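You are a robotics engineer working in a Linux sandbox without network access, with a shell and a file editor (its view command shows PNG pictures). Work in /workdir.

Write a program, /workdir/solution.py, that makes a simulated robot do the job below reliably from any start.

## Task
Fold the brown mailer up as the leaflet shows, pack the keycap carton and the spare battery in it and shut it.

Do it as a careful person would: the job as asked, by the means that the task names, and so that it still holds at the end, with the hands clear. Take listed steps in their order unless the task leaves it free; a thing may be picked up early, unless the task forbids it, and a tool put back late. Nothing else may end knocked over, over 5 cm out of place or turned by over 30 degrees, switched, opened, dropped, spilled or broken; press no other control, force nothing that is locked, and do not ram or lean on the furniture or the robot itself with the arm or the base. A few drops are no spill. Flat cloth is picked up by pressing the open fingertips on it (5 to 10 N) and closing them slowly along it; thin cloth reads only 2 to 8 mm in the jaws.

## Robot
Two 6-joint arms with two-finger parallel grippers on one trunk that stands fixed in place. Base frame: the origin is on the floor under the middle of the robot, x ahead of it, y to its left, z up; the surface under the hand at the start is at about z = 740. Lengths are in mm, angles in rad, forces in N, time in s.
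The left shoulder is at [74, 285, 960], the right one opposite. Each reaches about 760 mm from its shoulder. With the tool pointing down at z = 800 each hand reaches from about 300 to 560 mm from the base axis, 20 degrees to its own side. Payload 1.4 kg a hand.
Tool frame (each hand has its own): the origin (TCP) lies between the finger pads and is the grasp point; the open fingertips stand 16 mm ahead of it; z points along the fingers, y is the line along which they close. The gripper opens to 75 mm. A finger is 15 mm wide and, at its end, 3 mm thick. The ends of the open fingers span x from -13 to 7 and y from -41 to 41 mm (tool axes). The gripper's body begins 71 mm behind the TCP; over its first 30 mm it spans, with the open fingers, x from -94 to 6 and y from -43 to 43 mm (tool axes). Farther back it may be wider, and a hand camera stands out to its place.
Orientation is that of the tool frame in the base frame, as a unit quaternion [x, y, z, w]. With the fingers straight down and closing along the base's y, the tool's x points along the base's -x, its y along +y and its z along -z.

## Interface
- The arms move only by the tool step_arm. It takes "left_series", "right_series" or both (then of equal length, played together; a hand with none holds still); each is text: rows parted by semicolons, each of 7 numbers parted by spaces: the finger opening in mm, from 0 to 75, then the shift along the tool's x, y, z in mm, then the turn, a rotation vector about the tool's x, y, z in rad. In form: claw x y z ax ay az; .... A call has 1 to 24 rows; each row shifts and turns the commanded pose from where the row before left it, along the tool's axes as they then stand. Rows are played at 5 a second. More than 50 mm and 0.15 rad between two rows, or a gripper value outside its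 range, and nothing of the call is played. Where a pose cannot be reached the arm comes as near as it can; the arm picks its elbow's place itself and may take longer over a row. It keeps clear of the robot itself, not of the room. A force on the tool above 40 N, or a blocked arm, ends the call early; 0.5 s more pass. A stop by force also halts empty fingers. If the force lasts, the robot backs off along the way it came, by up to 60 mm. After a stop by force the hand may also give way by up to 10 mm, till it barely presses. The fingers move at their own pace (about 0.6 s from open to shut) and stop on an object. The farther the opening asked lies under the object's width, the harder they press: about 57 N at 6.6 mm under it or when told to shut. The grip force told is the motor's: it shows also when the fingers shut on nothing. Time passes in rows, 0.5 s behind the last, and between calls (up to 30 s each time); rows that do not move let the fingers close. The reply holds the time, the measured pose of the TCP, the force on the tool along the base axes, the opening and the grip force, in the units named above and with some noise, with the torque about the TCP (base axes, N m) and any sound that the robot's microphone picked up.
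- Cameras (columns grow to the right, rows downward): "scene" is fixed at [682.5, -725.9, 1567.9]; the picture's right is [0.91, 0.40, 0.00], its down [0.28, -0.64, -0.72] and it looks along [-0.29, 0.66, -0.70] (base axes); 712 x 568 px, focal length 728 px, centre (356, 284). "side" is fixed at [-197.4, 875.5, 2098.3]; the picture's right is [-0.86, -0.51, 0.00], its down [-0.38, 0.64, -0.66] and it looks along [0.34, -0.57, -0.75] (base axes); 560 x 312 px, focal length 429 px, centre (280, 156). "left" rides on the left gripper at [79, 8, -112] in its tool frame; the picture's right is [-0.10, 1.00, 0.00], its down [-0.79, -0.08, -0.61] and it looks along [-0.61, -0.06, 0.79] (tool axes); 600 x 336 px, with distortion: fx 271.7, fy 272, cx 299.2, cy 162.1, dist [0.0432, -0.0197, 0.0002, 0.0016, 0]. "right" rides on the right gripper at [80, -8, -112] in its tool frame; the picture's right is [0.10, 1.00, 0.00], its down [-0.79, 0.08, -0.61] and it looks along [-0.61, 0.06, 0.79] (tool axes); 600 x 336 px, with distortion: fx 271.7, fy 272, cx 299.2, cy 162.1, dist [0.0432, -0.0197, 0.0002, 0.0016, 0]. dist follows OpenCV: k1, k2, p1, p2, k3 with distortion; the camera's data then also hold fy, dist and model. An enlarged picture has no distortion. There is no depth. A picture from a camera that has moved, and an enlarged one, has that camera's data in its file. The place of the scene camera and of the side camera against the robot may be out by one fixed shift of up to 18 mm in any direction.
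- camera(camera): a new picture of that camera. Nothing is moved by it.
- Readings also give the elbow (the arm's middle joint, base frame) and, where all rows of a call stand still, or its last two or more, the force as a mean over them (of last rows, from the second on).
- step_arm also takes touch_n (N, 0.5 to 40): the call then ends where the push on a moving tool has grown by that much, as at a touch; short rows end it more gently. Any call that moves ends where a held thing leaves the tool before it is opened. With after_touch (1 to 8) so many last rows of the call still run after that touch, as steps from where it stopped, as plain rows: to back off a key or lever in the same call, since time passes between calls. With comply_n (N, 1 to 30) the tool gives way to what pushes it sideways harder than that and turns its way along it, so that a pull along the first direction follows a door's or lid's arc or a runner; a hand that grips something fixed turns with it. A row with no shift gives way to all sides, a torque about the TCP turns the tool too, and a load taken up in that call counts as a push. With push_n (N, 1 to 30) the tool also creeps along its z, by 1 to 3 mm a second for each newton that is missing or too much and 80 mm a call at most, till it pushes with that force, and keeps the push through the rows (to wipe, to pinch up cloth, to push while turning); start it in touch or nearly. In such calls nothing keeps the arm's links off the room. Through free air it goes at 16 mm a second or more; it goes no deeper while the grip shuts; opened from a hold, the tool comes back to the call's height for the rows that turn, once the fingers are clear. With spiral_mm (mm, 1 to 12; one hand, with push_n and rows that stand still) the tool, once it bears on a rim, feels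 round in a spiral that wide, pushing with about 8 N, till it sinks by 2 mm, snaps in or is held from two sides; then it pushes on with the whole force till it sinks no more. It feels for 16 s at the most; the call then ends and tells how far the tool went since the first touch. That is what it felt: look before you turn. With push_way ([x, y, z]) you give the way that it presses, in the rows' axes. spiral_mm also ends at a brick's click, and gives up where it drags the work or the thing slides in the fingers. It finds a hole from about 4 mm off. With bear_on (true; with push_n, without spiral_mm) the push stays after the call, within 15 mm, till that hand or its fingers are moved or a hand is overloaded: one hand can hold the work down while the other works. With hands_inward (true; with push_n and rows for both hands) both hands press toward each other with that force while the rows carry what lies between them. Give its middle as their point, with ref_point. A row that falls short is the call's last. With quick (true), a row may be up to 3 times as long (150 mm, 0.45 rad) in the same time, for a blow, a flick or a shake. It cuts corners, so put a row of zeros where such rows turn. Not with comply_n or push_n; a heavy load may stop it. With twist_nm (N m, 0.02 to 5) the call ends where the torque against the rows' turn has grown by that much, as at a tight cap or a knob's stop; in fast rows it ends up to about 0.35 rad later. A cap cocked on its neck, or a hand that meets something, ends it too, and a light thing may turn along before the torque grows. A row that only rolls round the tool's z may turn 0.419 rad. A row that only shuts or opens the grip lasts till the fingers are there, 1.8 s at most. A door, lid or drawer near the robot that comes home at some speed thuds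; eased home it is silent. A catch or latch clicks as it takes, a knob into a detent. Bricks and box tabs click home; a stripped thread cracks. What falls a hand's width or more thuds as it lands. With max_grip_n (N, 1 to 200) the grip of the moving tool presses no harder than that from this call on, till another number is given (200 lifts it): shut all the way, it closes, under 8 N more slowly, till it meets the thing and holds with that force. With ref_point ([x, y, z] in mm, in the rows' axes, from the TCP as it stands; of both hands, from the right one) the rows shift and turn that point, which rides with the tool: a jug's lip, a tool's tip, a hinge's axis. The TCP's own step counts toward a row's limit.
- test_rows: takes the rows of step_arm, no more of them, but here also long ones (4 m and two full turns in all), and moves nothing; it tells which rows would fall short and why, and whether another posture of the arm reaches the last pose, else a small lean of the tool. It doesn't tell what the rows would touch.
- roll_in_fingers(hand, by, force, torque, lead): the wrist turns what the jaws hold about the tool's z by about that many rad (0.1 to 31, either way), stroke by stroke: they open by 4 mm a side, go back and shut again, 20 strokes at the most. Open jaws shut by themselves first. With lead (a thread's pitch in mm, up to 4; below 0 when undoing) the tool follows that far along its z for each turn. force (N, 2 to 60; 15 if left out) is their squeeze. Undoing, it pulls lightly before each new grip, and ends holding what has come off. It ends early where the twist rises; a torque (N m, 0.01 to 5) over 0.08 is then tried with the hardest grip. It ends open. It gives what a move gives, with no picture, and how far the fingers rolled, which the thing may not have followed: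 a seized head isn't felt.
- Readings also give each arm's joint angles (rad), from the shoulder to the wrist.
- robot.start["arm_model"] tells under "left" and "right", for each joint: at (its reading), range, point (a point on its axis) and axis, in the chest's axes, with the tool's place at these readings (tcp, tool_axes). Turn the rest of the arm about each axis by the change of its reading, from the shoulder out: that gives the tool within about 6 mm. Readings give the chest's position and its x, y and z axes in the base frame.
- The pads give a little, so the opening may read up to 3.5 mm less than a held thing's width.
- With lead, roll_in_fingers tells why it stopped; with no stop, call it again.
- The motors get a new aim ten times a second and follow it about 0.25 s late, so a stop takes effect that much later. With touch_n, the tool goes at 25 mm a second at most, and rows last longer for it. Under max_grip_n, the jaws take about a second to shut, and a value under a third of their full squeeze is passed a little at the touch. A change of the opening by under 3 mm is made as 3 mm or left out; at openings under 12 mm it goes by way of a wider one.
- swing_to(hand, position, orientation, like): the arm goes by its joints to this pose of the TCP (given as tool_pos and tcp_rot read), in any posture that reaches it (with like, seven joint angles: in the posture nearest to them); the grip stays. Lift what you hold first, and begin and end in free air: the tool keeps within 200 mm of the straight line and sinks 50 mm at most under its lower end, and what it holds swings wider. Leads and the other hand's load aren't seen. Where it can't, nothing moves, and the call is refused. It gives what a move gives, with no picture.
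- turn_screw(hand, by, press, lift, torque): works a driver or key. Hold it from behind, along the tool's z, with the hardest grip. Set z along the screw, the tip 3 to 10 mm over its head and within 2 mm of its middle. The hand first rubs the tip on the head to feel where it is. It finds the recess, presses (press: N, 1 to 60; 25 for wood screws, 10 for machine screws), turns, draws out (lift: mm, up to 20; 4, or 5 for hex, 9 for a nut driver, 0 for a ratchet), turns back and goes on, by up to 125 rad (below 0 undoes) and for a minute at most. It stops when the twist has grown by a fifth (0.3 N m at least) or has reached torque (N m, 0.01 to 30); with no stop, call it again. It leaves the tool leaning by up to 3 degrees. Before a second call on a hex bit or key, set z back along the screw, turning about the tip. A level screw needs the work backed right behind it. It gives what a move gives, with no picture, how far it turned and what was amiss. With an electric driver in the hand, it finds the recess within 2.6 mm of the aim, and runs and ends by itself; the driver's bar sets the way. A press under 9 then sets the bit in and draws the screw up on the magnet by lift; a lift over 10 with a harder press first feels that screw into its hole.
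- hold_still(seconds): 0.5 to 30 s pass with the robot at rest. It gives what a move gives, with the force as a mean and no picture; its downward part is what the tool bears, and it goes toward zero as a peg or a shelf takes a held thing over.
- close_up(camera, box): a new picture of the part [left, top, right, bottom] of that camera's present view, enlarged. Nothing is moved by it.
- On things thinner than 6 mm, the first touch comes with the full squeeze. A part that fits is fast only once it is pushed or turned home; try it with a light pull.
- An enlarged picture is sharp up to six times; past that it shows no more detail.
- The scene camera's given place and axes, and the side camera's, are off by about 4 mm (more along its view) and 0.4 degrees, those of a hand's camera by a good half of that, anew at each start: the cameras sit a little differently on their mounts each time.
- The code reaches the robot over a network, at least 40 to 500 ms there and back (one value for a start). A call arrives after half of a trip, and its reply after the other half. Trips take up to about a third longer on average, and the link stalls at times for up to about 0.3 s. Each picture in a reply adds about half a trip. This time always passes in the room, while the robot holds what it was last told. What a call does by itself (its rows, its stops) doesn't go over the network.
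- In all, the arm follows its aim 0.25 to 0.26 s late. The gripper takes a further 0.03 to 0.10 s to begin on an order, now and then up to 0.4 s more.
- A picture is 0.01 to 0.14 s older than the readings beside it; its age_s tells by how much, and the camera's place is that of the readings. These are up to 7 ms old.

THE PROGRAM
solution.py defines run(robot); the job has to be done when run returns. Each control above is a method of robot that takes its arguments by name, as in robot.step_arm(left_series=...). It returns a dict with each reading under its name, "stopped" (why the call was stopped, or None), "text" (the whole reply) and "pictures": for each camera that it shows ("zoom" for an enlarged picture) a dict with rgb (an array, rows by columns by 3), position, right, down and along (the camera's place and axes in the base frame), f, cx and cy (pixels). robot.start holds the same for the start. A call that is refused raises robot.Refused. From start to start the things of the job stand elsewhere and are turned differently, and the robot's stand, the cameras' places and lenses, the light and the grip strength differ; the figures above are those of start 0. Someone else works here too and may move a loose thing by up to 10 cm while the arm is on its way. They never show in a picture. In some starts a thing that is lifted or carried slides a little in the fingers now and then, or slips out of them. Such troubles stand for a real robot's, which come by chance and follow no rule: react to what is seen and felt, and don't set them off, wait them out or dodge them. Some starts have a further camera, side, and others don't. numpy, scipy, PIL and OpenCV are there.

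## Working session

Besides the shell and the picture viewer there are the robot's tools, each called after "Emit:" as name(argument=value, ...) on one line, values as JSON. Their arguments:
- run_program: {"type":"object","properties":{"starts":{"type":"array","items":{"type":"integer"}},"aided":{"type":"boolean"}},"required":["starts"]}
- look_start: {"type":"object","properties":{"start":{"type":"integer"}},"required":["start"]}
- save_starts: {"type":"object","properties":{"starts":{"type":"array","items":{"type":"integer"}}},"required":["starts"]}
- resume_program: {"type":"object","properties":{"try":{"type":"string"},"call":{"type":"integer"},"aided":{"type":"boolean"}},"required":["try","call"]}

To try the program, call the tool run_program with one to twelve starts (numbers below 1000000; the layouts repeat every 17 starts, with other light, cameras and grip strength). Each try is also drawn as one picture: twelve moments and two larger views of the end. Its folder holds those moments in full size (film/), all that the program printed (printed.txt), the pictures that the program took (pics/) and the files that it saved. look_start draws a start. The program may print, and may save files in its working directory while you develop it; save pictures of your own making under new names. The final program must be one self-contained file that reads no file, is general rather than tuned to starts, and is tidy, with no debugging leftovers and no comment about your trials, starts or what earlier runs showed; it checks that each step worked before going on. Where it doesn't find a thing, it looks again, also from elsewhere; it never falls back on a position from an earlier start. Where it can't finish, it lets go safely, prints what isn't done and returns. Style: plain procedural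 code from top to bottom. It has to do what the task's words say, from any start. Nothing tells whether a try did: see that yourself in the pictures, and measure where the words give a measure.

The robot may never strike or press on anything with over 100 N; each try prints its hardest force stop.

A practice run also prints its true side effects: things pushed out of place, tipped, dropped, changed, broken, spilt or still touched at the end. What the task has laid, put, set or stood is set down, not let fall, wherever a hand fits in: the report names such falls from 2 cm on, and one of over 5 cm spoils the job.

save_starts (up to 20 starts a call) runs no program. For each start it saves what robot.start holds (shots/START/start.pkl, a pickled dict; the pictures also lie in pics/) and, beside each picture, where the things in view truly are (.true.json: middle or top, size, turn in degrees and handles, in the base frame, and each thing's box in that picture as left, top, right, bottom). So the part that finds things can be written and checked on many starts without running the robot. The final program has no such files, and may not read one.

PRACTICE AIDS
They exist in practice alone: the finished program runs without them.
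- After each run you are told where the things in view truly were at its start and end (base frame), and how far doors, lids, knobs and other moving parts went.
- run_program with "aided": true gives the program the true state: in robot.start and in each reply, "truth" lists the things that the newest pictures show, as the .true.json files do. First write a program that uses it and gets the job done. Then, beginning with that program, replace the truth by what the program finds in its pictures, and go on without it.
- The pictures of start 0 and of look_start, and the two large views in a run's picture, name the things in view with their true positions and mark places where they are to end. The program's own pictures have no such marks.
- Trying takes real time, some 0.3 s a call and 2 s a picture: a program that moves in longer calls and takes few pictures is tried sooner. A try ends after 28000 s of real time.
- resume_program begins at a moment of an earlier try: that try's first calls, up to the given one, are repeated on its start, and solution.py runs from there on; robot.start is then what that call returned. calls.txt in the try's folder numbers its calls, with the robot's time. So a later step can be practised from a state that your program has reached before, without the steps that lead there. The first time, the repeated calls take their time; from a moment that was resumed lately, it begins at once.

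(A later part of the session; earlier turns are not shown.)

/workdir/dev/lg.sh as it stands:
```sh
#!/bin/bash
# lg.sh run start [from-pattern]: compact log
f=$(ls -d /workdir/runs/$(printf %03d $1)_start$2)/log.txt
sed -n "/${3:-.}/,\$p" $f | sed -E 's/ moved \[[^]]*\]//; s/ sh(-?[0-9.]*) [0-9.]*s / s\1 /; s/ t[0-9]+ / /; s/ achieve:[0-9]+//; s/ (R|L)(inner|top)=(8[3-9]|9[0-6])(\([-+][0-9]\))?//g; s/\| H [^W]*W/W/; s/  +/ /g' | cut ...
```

```bash
cd /workdir; cat src/a_base.py src/e_table.py
```

```text
"""Fold the brown mailer, pack the keycap carton and the spare battery in it and shut it.

Lengths are in mm, forces in N and angles in degrees, except joint angles (rad). The mailer's frame has its origin
under the middle of its floor, X along the floor's long side and Y toward the lid. Work is described for the right
end of the mailer and mirrored for the left end: the "work" hand is the one at that end, the other one is "hold".
"""
from contextlib import suppress

import cv2
import numpy as np
from scipy.spatial.transform import Rotation

HANDS = ("left", "right")
TABLE = 740.0
EX, EY, UP = np.eye(3)
ZERO = np.zeros(3)
TIP = np.array([0.0, 0.0, 16.0])
JOINTS = [0, 1, 3, 4, 5, 6]
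STIFFNESS = np.array([80.0, 80.0, 80.0, 10.0, 10.0, 10.0])
FRICTION_LAG = np.radians([0.3, 0.67, 0.6, 0.4, 0.43, 0.36])
GEAR_PLAY = np.radians([0.15, 0.1, 0.1, 0.4, 0.2, 0.07])
GEAR_FLEX = np.radians([0.05, 0.05, 0.12, 0.3, 0.4, 0.3])
AS_DRAWN = np.zeros(6)

S = {}


class Trouble(Exception):
    """A step did not go as planned."""


# ---------------------------------------------------------------- geometry

def unit(v):
    return np.asarray(v, float) / np.linalg.norm(v)


def cos_sin(angle):
    return np.cos(np.radians(angle)), np.sin(np.radians(angle))


def heading(angle):
    return np.array([*cos_sin(angle), 0.0])


def wrap(angle, period=360):
    return (angle + period / 2) % period - period / 2


def cross(a, b):
    a, b = np.asarray(a, float), np.asarray(b, float)
    return a[..., [1, 2, 0]] * b[..., [2, 0, 1]] - a[..., [2, 0, 1]] * b[..., [1, 2, 0]]


def rot(vector):
    return cv2.Rodrigues(np.asarray(vector, float))[0]


def turn(axis, angle):
    return rot(unit(axis) * np.radians(angle))


def rotvec(R):
    return Rotation.from_matrix(R).as_rotvec()


def frame(z, x):
    z = unit(z)
    x = unit(x - z * np.dot(x, z))
    return np.column_stack([x, cross(z, x), z])


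def tilt(R, toward, angle):
    return turn(cross(UP, toward), angle) @ R


def ori(roll, lean_x=0, lean_y=0):
    """The tool pointing down with its camera toward the heading roll, then its wrist leant toward +X and +Y."""
    R = frame(-UP, heading(roll))
    lean = np.tan(np.radians([lean_x, lean_y, 0]))
    return tilt(R, lean, np.degrees(np.arctan(np.linalg.norm(lean)))) if lean.any() else R


def fingertip(R, toward, off):
    """In tool axes, the point beside the tip's middle on the side that faces toward."""
    return TIP + [0, np.sign(R[:, 1] @ toward) * off, 0]


# ---------------------------------------------------------------- arms

def load_arm(start, h):
    model, chest = start["arm_model"][h], np.array(start["chest position"])
    u, _, v = np.linalg.svd(np.array(model["tool_axes"]).T)
    limits = np.array(model["range"])[JOINTS]
    limits[2, 0] += 0.15
    return dict(at=np.array(model["at"])[JOINTS], limits=limits, points=np.array(model["point"])[JOINTS] + chest,
                axes=[unit(model["axis"][j]) for j in JOINTS], p=np.array(model["tcp"]) + chest, R=u @ v)


def chain(h, q, foot=None):
    """The tool's pose, and a point on and the direction of each joint's axis; foot shifts and turns the whole arm."""
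    arm, foot = S["arm"][h], S["x"][SLOT[h]:SLOT[h] + 6] if foot is None else foot
    R, points, axes = rot(np.radians(foot[3:])), [], []
    t = foot[:3] + arm["points"][0] - R @ arm["points"][0]
    for point, axis, angle in zip(arm["points"], arm["axes"], q - arm["at"]):
        points.append(R @ point + t)
        axes.append(R @ axis)
        Q = rot(axis * angle)
        R, t = R @ Q, t + R @ (point - Q @ point)
    return R @ arm["p"] + t, R @ arm["R"], np.array(points), np.array(axes)


def fk(h, q, foot=None):
    return chain(h, q, foot)[:2]


def ik(h, p, R, q, rounds=40, foot=None):
    limits = S["arm"][h]["limits"]
    for _ in range(rounds):
        now_p, now_R, points, axes = chain(h, q, foot)
        miss = np.r_[p - now_p, 200 * rotvec(R @ now_R.T)]
        if np.linalg.norm(miss) < 0.02:
            break
        J = np.vstack([cross(axes, now_p - points).T, 200 * axes.T])
        step = np.linalg.solve(J.T @ J + 20 * np.eye(6), J.T @ miss)
        q = np.clip(q + step * min(1, 0.5 / max(np.abs(step).max(), 1e-9)), limits[:, 0], limits[:, 1])
    return q, np.linalg.norm(miss)


def levers(h, q, at):
    """Joint torque (N m) for each newton at the tool point at."""
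    p, R, points, axes = chain(h, q)
    return cross(axes, (p + R @ at - points) / 1000)


def call(control, **arguments):
    reply = getattr(S["robot"], control)(**arguments)
    S["read"].update(reply)
    S["clicks"] += str(reply.get("heard") or "").count("click")
    return reply


def read_pose(h):
    return np.array(S["read"][h + "_tool_pos"]), Rotation.from_quat(S["read"][h + "_tcp_rot"]).as_matrix()


def read_joints(h):
    return ik(h, *read_pose(h), np.array(S["read"][h + "_joint angles"])[JOINTS], foot=AS_DRAWN)[0]


def offsets(h):
    return np.radians(S["x"][SLOT[h] + 6:SLOT[h] + 12])


def sag(h, q):
    """How far the links give way behind their motors, under their weight and the hand's push."""
    _, R, points, axes = chain(h, q)
    middles = [(points[1] + points[2]) / 2, (points[2] + points[3]) / 2, points[3], points[4], points[5] + 30 * R[:, 2]]
    torque = -levers(h, q, TIP) @ S["push"][h]
    for last, (middle, newtons) in enumerate(zip(middles, (12, 10, 4, 4, 7)), 2):
        torque[:last] -= (cross(axes, middle - points) @ UP)[:last] * newtons / 1000
    return GEAR_FLEX * torque + GEAR_PLAY * np.tanh(torque / 0.06 - S["slide"][h] * [3, 0, 0, 0, 0, 3])


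def true_joints(h):
    q = read_joints(h)
    return q + offsets(h) + sag(h, q)


def gap(role):
    return S["read"][hand(role) + "_grip_width"]


def resync(h):
    S["slide"][h], S["trim"][h], S["push"][h] = np.zeros(6), np.zeros(6), ZERO
    S["q"][h] = S["aim"][h] = true_joints(h)
    S["sent"][h], S["command"][h] = read_joints(h), read_pose(h)


def hand(role):
    return role if role in HANDS else HANDS[(S["side"] > 0) == (role == "work")]


def work_axes():
    return S["frame"][1] * [S["side"], 1, 1]


def use_frame(pose):
    S["frame"] = np.array([pose[0], pose[1], TABLE]), turn(UP, pose[2])


def spot(p, R, grip=None, at=TIP, push=ZERO, **pace):
    """A waypoint in the base frame: the tool point at is at p and pushes on what it touches with the force push."""
    return dict(p=np.array(p, float), R=R, grip=grip, at=np.array(at, float), push=np.array(push, float), **pace)


def way(p, R, grip=None, at=TIP, push=ZERO, **pace):
    """The same in the mailer's frame, mirrored while the left end is worked on."""
    B, mirror = work_axes(), np.array([1, S["side"], 1])
    return spot(S["frame"][0] + B @ p, B @ R * mirror, grip, at * mirror, B @ push, **pace)


def tip(h, at=TIP):
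    p, R = fk(h, true_joints(h))
    return p + R @ at


def where(role, at=TIP):
    return work_axes().T @ (tip(hand(role), at) - S["frame"][0])


def pushing(role):
    """The force that the fingertips put on what they touch, from how far the soft joints give way."""
    h = hand(role)
    q = read_joints(h)
    give = (S["sent"][h] - FRICTION_LAG * S["slide"][h] - q) / FRICTION_LAG
    J = levers(h, q, TIP) / (STIFFNESS * FRICTION_LAG)[:, None]
    return work_axes().T @ np.linalg.lstsq(J, give, rcond=None)[0]


def straight(h, ways, mm):
    """Joint angles, push and grip for each row of straight lines through the waypoints."""
    track, q, push, grip = [], S["q"][h], S["push"][h], S["grip"][h]
    for w in ways:
        new_grip = grip if w["grip"] is None else w["grip"]
        at = w["at"] + EY * np.sign(w["at"][1]) * (grip - new_grip) / 2 * w.get("on_pad", False)
        p, R = fk(h, q)
        p, swing = p + R @ at, rotvec(w["R"] @ R.T)
        rows = w.get("rows") or int(np.ceil(max(
            np.linalg.norm(w["p"] - p) / w.get("mm", mm) - 0.05, np.linalg.norm(swing) / 0.11,
            np.linalg.norm(w["push"] - push) / 4, abs(new_grip - grip) / 25, 1)))
        for t in np.arange(1, rows + 1) / rows:
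            row_R, row_at = rot(swing * t) @ R, at + (w["at"] - at) * t
            q, miss = ik(h, p + (w["p"] - p) * t - row_R @ row_at, row_R, q)
            if miss > 6:
                raise Trouble("the %s arm cannot reach" % h)
            row_push = push + (w["push"] - push) * t
            track.append((q, levers(h, q, row_at) @ row_push / STIFFNESS + S["trim"][h], grip + (new_grip - grip) * t, row_push))
        push, grip = w["push"], new_grip
    return track


def send(poses, **options):
    """Plays rows of (position, axes, grip); tells why they stopped, if they did."""
    for first in range(0, len(next(iter(poses.values()))), 24):
        series = {}
        for h, rows in poses.items():
            text = []
            for p, R, grip in rows[first:first + 24]:
                old_p, old_R = S["command"][h]
                text.append("%.1f %.3f %.3f %.3f %.5f %.5f %.5f" % (grip, *old_R.T @ (p - old_p), *rotvec(old_R.T @ R)))
                S["command"][h], S["grip"][h] = (p, R), grip
            series[h + "_series"] = ";".join(text)
        try:
            reply = call("step_arm", **series, **options)
        except S["robot"].Refused as refusal:
            return str(refusal)
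        if reply["stopped"] or "out of reach" in reply["text"]:
            return reply["stopped"] or "out of reach"
    return None


def play(tracks, **options):
    """Commands the joints beyond their goals by what friction and the wanted push will take away."""
    count, poses = max(map(len, tracks.values())), {h: [] for h in tracks}
    idle = {h: [(S["q"][h], S["aim"][h] - S["q"][h], S["grip"][h], S["push"][h])] for h in HANDS}
    rows = [{h: track[min(k, len(track) - 1)] for h, track in {**idle, **tracks}.items()} for k in range(count)]
    for row in rows:
        legs = {}
        for h in tracks:
            (q, give, grip, push), limits = row[h], S["arm"][h]["limits"]
            S["slide"][h] = np.clip(S["slide"][h] + (q + give - S["aim"][h]) / 0.002, -1, 1)
            S["q"][h], S["aim"][h], S["push"][h] = q, q + give, push
            motors = q + give + FRICTION_LAG * S["slide"][h] - offsets(h) - sag(h, q)
            S["sent"][h] = np.clip(motors, limits[:, 0] + 0.01, limits[:, 1] - 0.01)
            (p0, R0), (p1, R1) = (poses[h][-1] if poses[h] else S["command"][h])[:2], fk(h, S["sent"][h], AS_DRAWN)
            legs[h] = p0, R0, p1 - p0, rotvec(R1 @ R0.T), grip
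        parts = int(np.ceil(max(max(np.linalg.norm(leg[2]) / 48, np.linalg.norm(leg[3]) / 0.145, 1) for leg in legs.values())))
        for h, (p0, R0, shift, swing, grip) in legs.items():
            poses[h] += [(p0 + shift * t, rot(swing * t) @ R0, grip) for t in np.arange(1, parts + 1) / parts]
    stop = send(poses, **options)
    if stop:
        S["adrift"] = True
        for h in HANDS:
            resync(h)
        count = np.argmin([sum(np.linalg.norm(row[h][0] - S["q"][h]) for h in HANDS) for row in rows])
    S["trail"] += rows[:count]
    if stop and "held thing" in stop and not S["carrying"]:
        play({h: [row[h] for row in rows[count:]] for h in HANDS}, **options)
    elif stop:
        raise Trouble(stop)


def back_out():
    """Both hands go back along the way they came since their last rest, without pushing."""
    rows = [{h: (S["q"][h], None, S["grip"][h]) for h in HANDS}]
    for row in S["trail"][::-1]:
        if any(abs(row[h][0] - rows[-1][h][0]).max() > 0.02 or abs(row[h][2] - rows[-1][h][2]) > 5 for h in HANDS):
            rows.append(row)
    play({h: [(row[h][0], np.zeros(6), row[h][2], ZERO) for row in rows] for h in HANDS})


def move(mm=30, options={}, **ways):
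    """Straight lines through the waypoints given for each hand."""
    play({hand(role): straight(hand(role), path, mm) for role, path in ways.items()}, **options)


def trim(h, gain=0.7):
    """From now on the joints are commanded farther by a part of what they have fallen short."""
    S["trim"][h] = S["trim"][h] + gain * (S["q"][h] - true_joints(h))


def settle(h, w):
    """To a waypoint in free air, making up for what the soft joints fall short; gives that extra."""
    for _ in range(3):
        p, R = fk(h, S["q"][h])
        extra = np.clip(p + R @ TIP - tip(h), -12, 12)
        move(10, **{h: [dict(w, p=w["p"] + extra)]})
        if np.linalg.norm(w["p"] - tip(h)) < 1.5:
            break
    return extra


def lift_off():
    """Each hand sets down what it still holds, opens a little and rises, as far as it will go."""
    for h in HANDS:
        S["trim"][h], R = np.zeros(6), fk(h, S["q"][h])[1]
        if S["grip"][h] == 0 and gap(h) > 30:
            with suppress(Trouble):
                move(8, **{h: [spot([*tip(h)[:2], TABLE + 5], R)]})
        p = tip(h)
        with suppress(Trouble):
            move(15, **{h: [spot(p, R, min(75, gap(h) + 8), rows=3), spot([*p[:2], max(p[2], TABLE + 140)], R)]})


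def anchor():
    """A stop leaves the commanded poses slightly unknown; this sets them anew."""
    for h in HANDS * S["adrift"]:
        p, R = S["command"][h]
        with suppress(S["robot"].Refused):
            call("swing_to", hand=h, position=p.tolist(), orientation=Rotation.from_matrix(R).as_quat().tolist(), like=S["read"][h + "_joint angles"])
    S["adrift"] = False


def posture(h, w):
    """Joint angles for a waypoint, with the elbow up, and by how much they miss it."""
    arm = S["arm"][h]
    out = w["p"] - arm["points"][0]
    guess = np.array([np.arctan2(out[1], out[0]) * arm["axes"][0][2], 0.8, 1.5, 0.7, 1.57, 0])
    return ik(h, w["p"] - w["R"] @ w["at"], w["R"], guess, 100)


def swing(**goals):
    """To one waypoint for each hand, turning the joints evenly, but without sinking on the way."""
    tracks = {}
    for role, w in goals.items():
        h = hand(role)
        q, miss = posture(h, w)
        if miss > 6:
            raise Trouble("the %s arm cannot reach" % h)
        along = np.linspace(S["q"][h], q, 9)
        poses = [fk(h, a) for a in along]
        length = max(max(np.linalg.norm(a[0] - b[0]) / 40, np.linalg.norm(rotvec(a[1].T @ b[1])) / 0.125) for a, b in zip(poses, poses[1:]))
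        grip = S["grip"][h] if w["grip"] is None else w["grip"]
        tracks[h] = []
        for t in np.linspace(0, 1, int(8 * length) + 2)[1:]:
            between = S["q"][h] + (q - S["q"][h]) * t
            p, R = fk(h, between)
            p[2] = max(p[2], poses[0][0][2] * (1 - t) + poses[-1][0][2] * t)
            tracks[h].append((ik(h, p, R, between)[0], np.zeros(6), grip, ZERO))
    play(tracks)


def wait(seconds):
    call("hold_still", seconds=seconds)


# ---------------------------------------------------------------- the table, and sliding the mailer on it

MIDDLE = np.array([0.0, 55.0, 0.0])
OUTLINE = np.c_[RIM[::4, 1:3], 0 * RIM[::4, 0]]


def map_table(views):
    """Notes for each place how far it is from the table's end, and from what stands on its far side."""
    grid, wood, seen = table_grid(0, 5), 0, 0
    for view in views:
        tint, ok = top_view(view, view["tint"], grid)
        wood, seen = wood + ok * (tint > 0.75 * np.median(view["tint"][(view["tint"] > 0.3) & ~view["dark"]])), seen + ok
    _, patch, stats, _ = cv2.connectedComponentsWithStats(((wood <= seen / 2) | (wood < 2)).astype(np.uint8))
    free = (patch == 0) | (stats[patch, cv2.CC_STAT_AREA] < 600)
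    for name, mask in (("support", free), ("room", free | (grid[..., 0] < 560))):
        S[name] = 5 * cv2.distanceTransform(mask.astype(np.uint8), cv2.DIST_L2, 5)


def margin(name, points):
    cells = np.clip(np.round((points[..., :2] + [0, 750]) / 5).astype(int), 0, np.array(S[name].shape) - 1)
    return S[name][cells[..., 0], cells[..., 1]]


def work_place(wanted, borne):
    """The pose nearest to the wanted one at which the table bears these points of the mailer."""
    poses = pose_grid(np.array(wanted, float), np.arange(-100, 101, 5), np.arange(-15, 16, 5))
    lacking = np.maximum(15 - margin("support", carry_all(np.c_[borne, np.zeros(len(borne))], ZERO, poses)), 0).sum(1)
    return poses[(np.linalg.norm((poses - wanted) * [2, 1, 4], axis=1) + 20 * lacking).argmin()]


def next_stroke(pose, goal):
    """The next pose on the way: the blank is turned where there is room for it, a part of the turn at a time."""
    here, there = carry(MIDDLE, ZERO, pose), carry(MIDDLE, ZERO, goal)
    left = wrap(goal[2] - pose[2])
    if abs(left) > 20:
        places = table_grid(-TABLE, 10).reshape(-1, 3)
        lacking = 3 * np.maximum(250 - margin("room", places), 0) + 10 * np.maximum(100 - margin("support", places), 0)
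        there = places[(np.linalg.norm(places - there, axis=1) + lacking).argmin()]
        left *= (np.linalg.norm(there - here) < 50) / np.ceil(abs(left) / 40)
    middle = here + (there - here) / np.ceil(np.linalg.norm(there - here) / 160 + 1e-6)
    return np.r_[(middle - turn(UP, pose[2] + left) @ MIDDLE)[:2], pose[2] + left]


def swept_places(pose, goals):
    """Where the blank's outline passes on its way through the goals."""
    poses = [pose]
    for goal in goals:
        for _ in range(8):
            poses += list(np.linspace(poses[-1], next_stroke(poses[-1], goal), 5))
    return carry_all(OUTLINE, ZERO, np.array(poses)).reshape(-1, 3)


def slide_points(pose, goal):
    """For each hand a point of the flat card to press on: far apart, over the table and within easy reach."""
    flat = cv2.erode(FACES[(CARRIED * abs(S["x"][BOX + 3:])).max(1) < 8].max(0), np.ones((35, 35)))
    rows, columns = np.nonzero(flat[::5, ::5])
    points = np.c_[5 * columns - 230, 5 * rows - 130, np.full(len(rows), TABLE + 2)]
    path, chosen = carry_all(points, ZERO, np.linspace(pose, goal, 5)), {}
    for h, out in zip(HANDS, (1, -1)):
        far = np.maximum(np.linalg.norm(path[..., :2] - S["arm"][h]["points"][0, :2], axis=2) - 420, 0)
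        awkward = far + np.maximum(260 - path[..., 0], 0) + 4 * np.maximum(20 - margin("support", path), 0)
        chosen[h] = points[(out * path[..., 1] - 3 * awkward).min(0).argmax()]
    return chosen


def slide_stroke(goal):
    """Both hands slide the card to the goal, the one with the longer way pressing harder; then they make up for their lag."""
    pose, R = S["x"][BOX:BOX + 3].copy(), {"left": ori(90, 0, 20), "right": ori(-90, 0, -20)}
    steps = np.linspace(pose, goal, int(np.linalg.norm((goal - pose) * [1, 1, 3]) / 12) + 4)
    paths = {h: carry_all(point[None], ZERO, steps)[:, 0] for h, point in slide_points(pose, goal).items()}
    swing(**{h: spot(paths[h][0] + 60 * UP, R[h], 0) for h in HANDS})
    move(**{h: [spot(path[0] + 10 * UP, R[h]), spot(path[0], R[h], mm=5), spot(path[0], R[h], push=-4 * UP, rows=2)] for h, path in paths.items()})
    lengths, ways, press = {h: np.linalg.norm(path[-1] - path[0]) for h, path in paths.items()}, {}, {}
    for h in HANDS:
        path = paths[h] = paths[h] + tip(h) - paths[h][0]
        press[h] = 6 + 7 * lengths[h] / max(lengths.values())
        ways[h] = [spot(path[0], R[h], push=-press[h] * UP, rows=3)]
        for i, (a, b) in enumerate(zip(path, path[1:]), 1):
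            ways[h].append(spot(b, R[h], push=press[h] * (0.42 * (b - a) / (np.linalg.norm(b - a) + 0.1) - UP), rows=3 if i == 1 else 1))
    for _ in range(4):
        move(**ways)
        lags = {h: (paths[h][-1] - tip(h)) * [1, 1, 0] for h in HANDS}
        if max(map(np.linalg.norm, lags.values())) < 4:
            break
        ways = {h: [dict(ways[h][-1], p=ways[h][-1]["p"] + np.clip(lags[h], -15, 15), rows=3)] for h in HANDS}
    move(**{h: [spot(tip(h), R[h], push=-press[h] * UP, rows=3), spot(tip(h), R[h]), spot(tip(h) + 60 * UP, R[h])] for h in HANDS})


def slide_mailer(goal):
    """Brings the mailer to its work place, and back there when it has strayed, as long as its side flaps lie flat."""
    slack, S["place"] = 1.7 if goal is S["place"] else 1, goal
    for _ in range(12):
        pose, raised = S["x"][BOX:BOX + 3], max(angle("left outer"), angle("right outer")) > 8
        if raised or np.linalg.norm(pose[:2] - goal[:2]) < 8 * slack and abs(wrap(pose[2] - goal[2])) < 2.5 * slack:
            return
        aim = next_stroke(pose, goal)
        use_frame([*aim[:2], -90] if abs(wrap(aim[2] + 90)) > 15 else aim)
        try:
            slide_stroke(aim)
            S["x"][BOX:BOX + 3] = aim
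            rest()
        except Trouble as trouble:
            print("sliding the mailer: %s" % trouble)
            come_away()
        look()
    if np.linalg.norm(S["x"][BOX:BOX + 2] - goal[:2]) > 30:
        raise Trouble("could not slide the mailer within reach")
```

```bash
cd /workdir; cat src/g_pack.py src/i_run.py
```

```text
# ---------------------------------------------------------------- packing

PACKER = {"battery": "left", "carton": "right"}
LEAN = {"battery": 22, "carton": 0}
PACKING = {"battery": ori(-90, -10, -LEAN["battery"]), "carton": ori(0)}
LOOKING = np.array([15, 0, -90])


def in_mailer(name):
    """The thing's middle, how far it reaches from there along X and Y, and its yaw, in the mailer's frame."""
    pose = S["x"][BOX:BOX + 3]
    yaw = S[name][2] - pose[2]
    return carry(np.r_[S[name][:2], 0], pose, ZERO)[:2], abs(turn(UP, yaw))[:2, :2] @ ITEMS[name][:2] / 2, yaw


def inside(name):
    return bool(S["locked"]) and (abs(in_mailer(name)[0]) < [85, 54]).all()


def awkward(h, p, R):
    """How far the arm falls short of this pose, or the hand's camera and body would reach into the robot's trunk."""
    base = S["arm"][h]["points"][0]
    q, miss = posture(h, spot(p + 15 * unit((p - base) * [1, 1, 0]), R))
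    for x, y, z in (p + R @ [80, 0, -128], p + R @ [-80, 0, -100]):
        miss += max(0, 190 - x) * (z < 862 and abs(y) < 430) + max(0, 90 - np.hypot(x - base[0], y - base[1]))
    return miss + abs(q[5]) + 30 * max(0, abs(q[5]) - 1.9)


def from_above(name, leans=None):
    """The tool's axes for a grasp across the thing, if possible with the lean that it is to be packed with."""
    h, place, options = PACKER[name], np.r_[S[name][:2], TABLE + 3], []
    if inside(name):
        return turn(UP, wrap(in_mailer(name)[2] - 90 * (name == "battery"), 180)) @ way(ZERO, PACKING[name])["R"]
    for lean in leans or (-20, 0, 22, 32, 45):
        for end in (heading(S[name][2]), -heading(S[name][2])):
            R = tilt(frame(-UP, end), end, lean)
            options.append((max(awkward(h, p, R) for p in (place, place + R @ LOOKING)) + 4 * (lean != LEAN[name]) + abs(lean) / 30, R))
    return min(options, key=lambda option: option[0])[1]


def look_around(name):
    """Looks for a thing over its hand's half of the table."""
    h, views = PACKER[name], []
    out = 1 if h == "left" else -1
    for x, y, roll in ((330, 260, 90), (330, 380, 90), (300, 300, 180), (420, 260, 0), (330, 200, -60)):
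        swing(**{h: spot([x, y * out, TABLE + 200], ori(roll * out), 0)})
        views += [photograph(h), make_view(call("camera", camera="scene")["pictures"]["scene"], "scene")]
        pose = find_item(views, name)
        if pose is not None:
            return pose
    raise Trouble("the %s is nowhere to be seen" % name)


def locate(name):
    """Brings the open hand over the thing and measures where it lies now; gives the tool's axes."""
    h = PACKER[name]
    for _ in range(4):
        R, believed, base = from_above(name), S[name], 3 * inside(name)
        swing(work=spot([*believed[:2], TABLE] + R @ LOOKING, R, 75), hold=way([-210, -20, 145], ori(195, -20, -5)))
        views = [photograph(h)]
        pose, clarity = fit_item(views, name, believed, base)
        if clarity < 0.45:
            pose = find_item(views, name, base)
        S[name] = look_around(name) if pose is None else pose
        if clarity >= 0.45 and np.linalg.norm(pose[:2] - believed[:2]) < 15 and abs(wrap(pose[2] - believed[2], 180)) < 15:
            return from_above(name)
    raise Trouble("the %s does not show clearly" % name)


def held(name):
    return abs(gap(PACKER[name]) + 1 - ITEMS[name][1]) < 4


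def check_held(name):
    if not held(name):
        raise Trouble("the %s is not in the fingers" % name)


def pick_up(name):
    """Gives the height of the fingertips over the thing's underside, and the hand's lean."""
    h, R = PACKER[name], locate(name)
    z, place = 3 + 6.5 * abs(R[2, 0]), np.r_[S[name][:2], TABLE + 3 * inside(name)]
    opening = ITEMS[name][1] + (11 if inside(name) else 25)
    move(**{h: [spot(place + 75 * UP, R, opening)]})
    floor, place = place[2], place + settle(h, spot(place + 32 * UP, R))
    move(**{h: [spot(place + z * UP, R, mm=8)]})
    if tip(h)[2] > floor + z + 7:
        raise Trouble("a finger came down on the %s" % name)
    move(options=dict(max_grip_n=20), **{h: [spot(place + z * UP, R, 0, rows=7)]})
    check_held(name)
    S["carrying"] = name
    move(**{h: [spot(place + (z + 12) * UP, R, mm=5)]})
    check_held(name)
    return z, np.degrees(np.arcsin(-R[2, 0]))


def set_down(name, place, R, lift):
    h = PACKER[name]
    aim = place + settle(h, spot(place + 8 * UP, R))
    move(**{h: [spot(aim - UP, R, mm=4)]})
    check_held(name)
    if tip(h)[2] > place[2] + 16:
        raise Trouble("the %s has come down on something" % name)
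    S["carrying"], S[name] = None, np.r_[place[:2], np.degrees(np.arctan2(R[1, 1], R[0, 1])) + 90]
    move(**{h: [spot(aim - UP, R, ITEMS[name][1] + 6, rows=4), spot(aim + 35 * UP, R, mm=10), spot(aim + lift, R)]})


def handle(name, step, done):
    """Moves a thing until it is seen to lie as it should; one that got away is looked for and taken again."""
    h, seen = PACKER[name], True
    S["side"] = 1 if h == "right" else -1
    for _ in range(10):
        if seen and done(name):
            return
        try:
            if not seen:
                locate(name)
            if not done(name):
                step(name)
            seen = True
            swing(work=way([150, -20, 145], ori(-15, 14, -5), 0))
            rest()
        except Trouble as trouble:
            print("moving the %s: %s" % (name, trouble))
            carried, S["carrying"], seen = S["carrying"], None, False
            if carried and held(name):
                recover()
            else:
                S[name][:2] = tip(h)[:2] if carried else S[name][:2]
                come_away()
        look()
    raise Trouble("could not put the %s in its place" % name)


def out_of_the_way(name):
    return np.linalg.norm(S["swept"][:, :2] - S[name][:2], axis=1).min() > ITEMS[name][0] / 2 + 22


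def put_aside(name, grasp=None):
    """Sets a thing down where the blank and the fingers will not come."""
    h, out = PACKER[name], 1 if PACKER[name] == "left" else -1
    places = table_grid(0, 20).reshape(-1, 3)
    clear = np.linalg.norm(places[:, None, :2] - S["swept"][::7, :2], axis=2).min(1)
    lacking = np.maximum(ITEMS[name][0] / 2 + 55 - clear, 0) + np.maximum(80 - margin("support", places), 0) + np.maximum(340 - places[:, 0], 0)
    place = places[(np.linalg.norm(places[:, :2] - [370, 330 * out], axis=1) + 10 * lacking).argmin()]
    z, lean = grasp or pick_up(name)
    S[name] = np.r_[place[:2], 0]
    R = from_above(name, [lean])
    swing(**{h: spot(place + (z + 20) * UP, R)})
    set_down(name, place + z * UP, R, 100 * UP)
    locate(name)


def packed(name):
    """The thing lies clear of where the wings and the tuck come down, and the battery leaves room for the carton."""
    middle, half, _ = in_mailer(name)
    return (middle - half > [-72, -44]).all() and (middle + half < [-24 if name == "battery" else 72, 53]).all()


def pack(name):
    """The battery goes crosswise at the left end, the carton lengthwise beside it."""
    h, R, was_inside = PACKER[name], PACKING[name], inside(name)
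    taken = sum(in_mailer("battery")[:2])[0]
    x, last_x, y = (48, 48, 4) if name == "battery" else ((taken + 80) / 2, taken + 49.5, 2)
    z, lean = pick_up(name)
    if abs(lean - LEAN[name]) > 5:
        return put_aside(name, (z, lean))
    if not was_inside:
        swing(work=way([190, -10, z + 20], R))
        move(work=[way([175, -10, z + 90], R), way([x, y - 4, z + 90], R)])
    check_held(name)
    seen, clarity = fit_item([look()[HANDS.index(h)]], name, tip(h), tip(h)[2] - TABLE - z)
    along = work_axes() @ (EY if name == "battery" else EX)
    slid = along * np.clip((seen[:2] - tip(h)[:2]) @ along[:2], -20, 20) * (clarity > 0.3)
    above, goal = way([x, y, z], R), way([last_x, y, z + 3], R)
    for height in (28, 11) if was_inside else (85, 28, 11):
        settle(h, dict(above, p=above["p"] - slid + height * UP))
    set_down(name, goal["p"] - slid, goal["R"], work_axes() @ [0, -8, 90])
    S[name] = fit_item([photograph(h)], name, goal["p"], 3)[0]


# ---------------------------------------------------------------- the job

SURVEY = [([330, -40, 210], (0, 0, 0)), ([300, -70, 200], (-90, 0, 5)), ([130, -80, 200], (-90, 0, 0)), ([150, 0, 170], (0, 10, 0)),
          ([150, 50, 150], (45, 15, 5)), ([170, -10, 110], (0, 35, 0)), ([130, -70, 130], (-45, 20, -20)), ([110, -20, 150], (-150, 25, -5))]


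def begin(robot):
    S.update(robot=robot, read=dict(robot.start), arm={h: load_arm(robot.start, h) for h in HANDS}, x=FIRST_GUESS.copy(),
             clicks=0, locked=set(), ranges={}, side=1, trail=[], place=None, carrying=None, adrift=False, q={}, aim={}, sent={}, slide={}, trim={}, push={}, command={})
    S["grip"], S["scene"] = {h: gap(h) for h in HANDS}, make_view(robot.start["pictures"]["scene"], "scene")
    for h in HANDS:
        resync(h)


def survey():
    """Finds the blank, the table and the things, and calibrates the arms and cameras on the blank's outline."""
    for _ in range(3):
        views = []
        use_frame([370, 0, -90])
        for i, (p, lean) in enumerate(SURVEY):
            goals = {}
            for S["side"] in (-1, 1):
                goals[hand("work")] = way(p, ori(*lean), 0)
            swing(**goals)
            views += [photograph(h) for h in HANDS]
            if i in (0, 3):
                views.append(make_view(call("camera", camera="scene")["pictures"]["scene"], "scene"))
        good = views
        for _ in range(2):
            S["x"], S["doubt"] = FIRST_GUESS.copy(), np.diag(FIRST_DOUBT ** 2)
            find_blank([aim_view(view, S["x"]) for view in good][2:7])
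            fit_blank(good)
            count, good = len(good), [view for view in good if share([view]) > 0.12 or agreement([view], S["x"])[1].sum() < 30]
            if len(good) == count or len(good) < 14:
                break
        for h in HANDS:
            resync(h)
        if len(good) >= 14:
            break
    else:
        raise Trouble("the flat mailer was not found")
    map_table(views)
    rest()
    for name in ITEMS:
        S[name] = find_item(views, name)
        if S[name] is None:
            S[name] = look_around(name)
            rest()


def achieve(task, step, lacking, tries, tolerance=0):
    """Does a step until the pictures show that nothing is lacking."""
    for attempt in range(tries):
        if lacking() <= 0:
            return
        slide_mailer(S["place"])
        try:
            step(attempt)
            rest()
        except Trouble as trouble:
            print("%s: %s" % (task, trouble))
            recover()
        look()
    if lacking() > tolerance:
        raise Trouble("could not " + task)


def make_room():
    """Chooses where the mailer is to be folded, and takes the things out of its way."""
    S["places"] = (work_place([338, -60, -95], [(-14, 38), (-8, -16), (0, 0)]),
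                   work_place([378, 0, -90], [(-85, -25), (85, -25), (-85, 25), (85, 25)]))
    S["swept"] = swept_places(S["x"][BOX:BOX + 3], S["places"])
    for name in ITEMS:
        handle(name, put_aside, out_of_the_way)
    look()


def fold_front_and_back():
    slide_mailer(S["places"][0])
    achieve("fold the front wall", raise_front, lambda: 72 - angle("front"), 4, 10)
    achieve("fold the back wall", raise_back, lambda: 72 - angle("back"), 4, 10)
    slide_mailer(S["places"][1])


def fold_all_ears():
    for S["side"] in (1, -1):
        achieve("fold the ears", fold_ears, lambda: EAR_FOLDED - min(angle("front ear"), angle("back ear")), 3, 15)


def fold_side_walls():
    for S["side"] in (1, -1):
        S["clicks"] = 0
        achieve("lock the side wall", build_side, lambda: named("inner") not in S["locked"], 4)


def pack_things():
    for name in ITEMS:
        handle(name, pack, packed)


def close_mailer():
    for S["side"] in (1, -1):
        achieve("fold the lid's wing", fold_wing, lambda: WING_FOLDED - angle("wing"), 4, 4)
    achieve("shut the lid", shut_lid, lambda: max(87 - angle("lid"), 45 - angle("tuck")), 4, 2)


def run(robot):
    begin(robot)
    steps = [("finding the mailer and the things", survey), ("making room", make_room), ("the front and back walls", fold_front_and_back),
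             ("the ears", fold_all_ears), ("the side walls", fold_side_walls), ("packing", pack_things), ("shutting the lid", close_mailer)]
    for done, (_, step) in enumerate(steps):
        try:
            step()
        except Trouble as trouble:
            print("Stopped: %s. Not done: %s." % (trouble, ", ".join(name for name, _ in steps[done:])))
            lift_off()
            return
    print("The mailer is folded, packed and shut.")
```

```bash
cd /workdir; W=220 dev/lg.sh 85 10 | tail -50; cat runs/085_start10/printed.txt | tail -20; cat dev/z_debug.py
```

```text
== survey #0 t0
 box [515.1 129.4 13.4] off [-4.9 0.4 0.4] joints [ 0. -0.1 -0.2 -0.1 -0.5 1.1] [-0.1 -0.2 -0.2 -0.2 -1. -0.8] items [172. 439.7 53. ] [553.3 -88. 154. ]
== handle battery put_aside #27 t46
== handle carton put_aside #27 t46
 item0 #29 locate:1317 carton [552.6 -86.7 154. ] clar 0.76 err [-0.5 1.9 -0.4] z 8 tilt 0 
moving the carton: the right arm cannot reach
 look1 #42 handle:1387 s0.72 box [515 130 13] err [-0.1 0.2 -0. ] 
 item2 #44 locate:1317 carton [ 701.3 -163.4 51. ] clar 0.01 err [148.2 -72.8 76.6] z 8 tilt 0 
 item3 #49 locate:1317 carton [552.7 -88.3 154. ] clar 0.77 err [-0.4 2.3 -0.4] z 8 tilt 0 
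 item4 #51 locate:1317 carton [552.7 -87.6 154. ] clar 0.78 err [-0.4 3. -0.4] z 8 tilt 0 
moving the carton: the right arm cannot reach
Stopped: the right arm cannot reach. Not done: making room, the front and back walls, the ears, the side walls, packing, shutting the lid.
 peek5 #68 end box [0 0] +0 W -193 -205 142 (1.0 -0.3 -1.2) g75 lag 0 1 1
done calls 68 real 114


# ================================================================ practice only
import pickle, time, glob, sys, traceback
np.set_printoptions(precision=1, suppress=True, linewidth=220)
D = dict(calls=0, truth={}, looks=[], skip=None, off=None, last={})
TN = {"front wall": "front", "back wall": "back", "lid": "lid", "tuck flap": "tuck"}
for _w in ("left ", "right "): TN.update({_w + a: _w + b for a, b in (("front ear", "front ear"), ("back ear", "back ear"), ("lid wing", "wing"), ("outer wall", "outer"), ("wall top", "top"), ("inner wall", "inner"))})
SH = lambda n: n.replace("left ", "L").replace("right ", "R").replace("front ear", "fe").replace("back ear", "be")
def print(*a):
    with open("log.txt", "a") as f: f.write(" ".join(str(x) for x in a) + "\n")
_call = call
def call(control, **k):
    r = _call(control, **k); D["calls"] += 1
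    if control in ("step_arm", "hold_still", "swing_to"):
        for l in r.get("text", "").split("\n"):
            if not l.startswith(("played all", "t:", "left_", "right_", "chest", "left joints", "right joints", "truth", "taken", "stops so far")): print("   #%d" % D["calls"], l[:200])
    if r.get("pictures"):
        for t in r.get("truth", []): D["truth"][t["name"]] = dict(t, n=D["calls"])
        D["pic"] = next(iter(r["pictures"].values()))
    return r
def true_state(since):
    T = {n: t for n, t in D["truth"].items() if t["n"] > since}; b = T.get("brown mailer")
    return None if not b else np.array([*b["centre"][:2], b["yaw"]]), {TN[n[13:]]: t["now"] for n, t in T.items() if "now" in t}, b["tilt"] if b else 0
_photograph = photograph
def photograph(camera):
    v = _photograph(camera); D["shot"].append({k: v[k] for k in ("camera", "rgb", "f", "centre", "lens", "p", "R", "doubt", "q") if k in v}); return v
D["shot"] = []
def where_from(): return "%s:%d" % (sys._getframe(2).f_code.co_name, sys._getframe(2).f_lineno)
def keep(rec):
    D["looks"].append(1); rec.update(shots=D["shot"], t=S["read"]["t"], call=D["calls"], side=S["side"], truth={n: t for n, t in D["truth"].items()}, off=D["off"])
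    with open("looks.pkl", "ab") as f: pickle.dump(rec, f)
_look, _glance, _measure = look, glance, measure
def measure(views, ranges): D["views"] = views; _measure(views, ranges)
def look(): return logged_look(None)
def glance(ranges, camera="work"): logged_look(ranges, camera)
def where_from(n=2): return "%s:%d" % (sys._getframe(n).f_code.co_name, sys._getframe(n).f_lineno)
def logged_look(given, camera=None):
    if D["skip"]: return
    n0, x0, t0 = D["calls"], S["x"].copy(), time.process_time(); D["shot"] = []; ranges = given or dict(S["ranges"])
    _glance(given, camera) if given else _look(); views = D["views"]; pose, A, tl = true_state(n0); x = S["x"]; s = ""
    keep(dict(kind="look", locked=set(S["locked"]), tag=where_from(3), x0=x0, x=x.copy(), doubt=S["doubt"], ranges={named(n): r for n, r in ranges.items()}, pose=pose, angles=A))
    if pose is not None:
        e = x[BOX:BOX + 3] - pose - D["off"]; e[2] = wrap(e[2]); s = "box %s moved %s err %s%s" % (x[BOX:BOX + 3].round().astype(int), (x - x0)[BOX:BOX + 3].round().astype(int), e, " TILT %.0f" % tl if tl > .6 else "")
        if FIX and np.linalg.norm(e * [1, 1, 2]) > 8:
            x[BOX:BOX + 3] -= e; s += " FIXBOX"
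            if len(views) > 1: use_frame(x[BOX:BOX + 3])
    sh = share(views)
    for n, a in A.items():
        e = x[CREASE[n]] - a
        if abs(e) > 3 or abs(a - D.setdefault("last", {}).get(n, 0)) > 2 or n in map(named, ranges): s += " %s=%.0f%s" % (SH(n), a, "(%+.0f)" % e if abs(e) > 1.5 else ""); D["last"][n] = a
        if FIX and abs(e) > 8: x[CREASE[n]] = a; s += "!"
    print(" look%d #%d t%.0f %s sh%.2f %.1fs" % (len(D["looks"]) - 1, D["calls"], S["read"]["t"], where_from(3), sh, time.process_time() - t0), s, state_text(D.get("at", TIP)) if given else "")
    return views
def peek(tag, cameras=("work",), at=TIP):
    """a picture and the true state, with no effect on the estimate"""
    n0 = D["calls"]; D["shot"] = []
    for c in cameras: photograph(c)
    pose, A, tl = true_state(n0); keep(dict(kind="peek", tag=tag, x0=S["x"].copy(), x=S["x"].copy(), doubt=S["doubt"], ranges={}, pose=pose, angles=A)); s = ""
    if pose is not None:
        e = pose + D["off"] - np.r_[S["frame"][0][:2], np.degrees(np.arctan2(S["frame"][1][1, 0], S["frame"][1][0, 0]))]; s = "box %s %+.0f%s" % ((work_axes()[:2, :2].T @ e[:2]).round().astype(int), wrap(e[2]), " TILT %.0f" % tl if tl > .6 else "")
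    for n, a in A.items():
        if abs(a - D.setdefault("last", {}).get(n, 0)) > 1.5: s += " %s=%.0f" % (SH(n), a); D["last"][n] = a
    print("  peek%d #%d %s" % (len(D["looks"]) - 1, D["calls"], tag), s, state_text(at))
def state_text(at):
    I = lambda v: " ".join("%.0f" % x for x in v); h = hand("work")
    return "| H %s (%s) W %s (%s) g%.0f lag %s" % (I(where("hold")), I(pushing("hold")), I(where("work", at)), " ".join("%.1f" % x for x in pushing("work")), gap("work"), I(work_axes().T @ (tip(h, at) - (lambda p, R: p + R @ at)(*fk(h, S["q"][h])))))
_move = move
def move(mm=30, options={}, **ways):
    _move(mm, options, **ways); f = sys._getframe(1); D["at"] = ways["work"][-1]["at"] if "work" in ways else D.get("at", TIP)
    while f.f_code.co_name in ("braced",): f = f.f_back
    if f.f_code.co_name in PEEK: peek("%s:%d" % (f.f_code.co_name, f.f_lineno), PEEK[f.f_code.co_name], ways["work"][-1]["at"] if "work" in ways else TIP)
_anchor = anchor
def anchor():
    lag = lambda: " ".join(str((tip(h) - (lambda p, R: p + R @ TIP)(*fk(h, S["q"][h]))).round()) for h in HANDS)
    if S["adrift"]: a = lag(); _anchor(); print("   anchored", a, "->", lag())
    elif max(np.linalg.norm(tip(h) - (lambda p, R: p + R @ TIP)(*fk(h, S["q"][h]))) for h in HANDS) > 4.5: print("   lag", lag())
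_fit_item = fit_item
def fit_item(views, name, place, base=0):
    D["shot"] = D["shot"][-len(views):]
    r = _fit_item(views, name, place, base); t = D["truth"].get({"battery": "spare battery", "carton": "keycap carton"}[name])
    if sys._getframe(1).f_code.co_name != "find_item":
        keep(dict(kind="item", tag=name, x=S["x"].copy(), x0=S["x"].copy(), place=place, base=base, result=r, pose=None, angles={})); D["shot"] = []
        if t: print("  item%d #%d %s" % (len(D["looks"]) - 1, D["calls"], where_from()), name, r[0], "clar %.2f" % r[1], "err", np.r_[r[0][:2] - t["centre"][:2] - D["off"][:2], wrap(r[0][2] - t["yaw"] - D["off"][2], 180)], "z %.0f tilt %.0f" % (t["centre"][2] - TABLE, t.get("tilt", 0)), "stale" if t["n"] < D["calls"] - 2 else "")
    return r
_rest = rest
def rest():
    if not D["skip"]: _rest()
def staged(f):
    def g(*a, **k):
        if f.__name__ == "slide_mailer" and sys._getframe(1).f_code.co_name == "achieve": return f(*a)
        key = (f.__name__ + " " + " ".join(x for x in a[:1] if isinstance(x, str)) + (" %d" % (17 if a[0] is S.get("places", [0])[0] else 6) if f.__name__ == "slide_mailer" else " " + a[1].__name__ if f.__name__ == "handle" else "") + (" " + "LR"[S["side"] > 0] if f.__name__ == "achieve" else "")).strip()
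        if D["skip"] and D["skip"] != key: return
        if D["skip"]: D["skip"] = None; S.update({k: v for k, v in D.pop("state").items() if k not in ("places", "place")}); S["place"] = None if f.__name__ == "slide_mailer" else S["places"][not any(w in key for w in ("front wall", "back wall"))]; S["read"].update(S["robot"].start)
        if any(s in key for s in UNTIL): raise Trouble("stopping before " + key)
        print("== %s #%d t%.0f" % (key, D["calls"], S["read"]["t"]))
        pickle.dump((key, {k: v for k, v in S.items() if k != "robot"}, {k: D[k] for k in ("calls", "off", "truth")}), open("ck_%d.pkl" % D["calls"], "wb"))
        r = f(*a, **k)
        if f.__name__ == "survey":
            pose = true_state(-1)[0]; D["off"] = S["x"][BOX:BOX + 3] - pose; D["off"][2] = wrap(D["off"][2]); print(" box", S["x"][BOX:BOX + 3], "off", D["off"], "joints", S["x"][6:12], S["x"][24:30], "items", S["battery"], S["carton"])
        return r
    return g
survey, handle, slide_mailer, achieve = map(staged, (survey, handle, slide_mailer, achieve))
_begin = begin
def begin(robot):
    if "arm_model" in robot.start and robot.start["t"] < .1: return _begin(robot)
    best = []
    for path in glob.glob("/workdir/runs/%03d_*/ck_*.pkl" % RESUME):
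        key, state, d = pickle.load(open(path, "rb"))
        best.append((abs(state["read"]["t"] - robot.start["t"]) + sum(np.linalg.norm(np.array(robot.start[h + "_tool_pos"]) - state["read"][h + "_tool_pos"]) for h in HANDS), -d["calls"], key, state, d))
    miss, _, key, state, d = min(best, key=lambda b: b[:2]); state.setdefault("locked", set()); state.setdefault("places", ([338, -60, -95], [378, 0, -90])); state.setdefault("ranges", {}); state.setdefault("adrift", True); state.setdefault("trim", {h: np.zeros(6) for h in HANDS}); S.update(state, robot=robot); D.update(d, skip=key, state=dict(state)); print("resumed", key, d["calls"], "miss %.1f" % miss)
_run = run
def run(robot):
    t0 = time.time()
    try: _run(robot)
    except Exception: print(traceback.format_exc())
    peek("end", ("left", "right", "scene")); print("done t%.0f calls %d real %.0f" % (S["read"]["t"], D["calls"], time.time() - t0))
```

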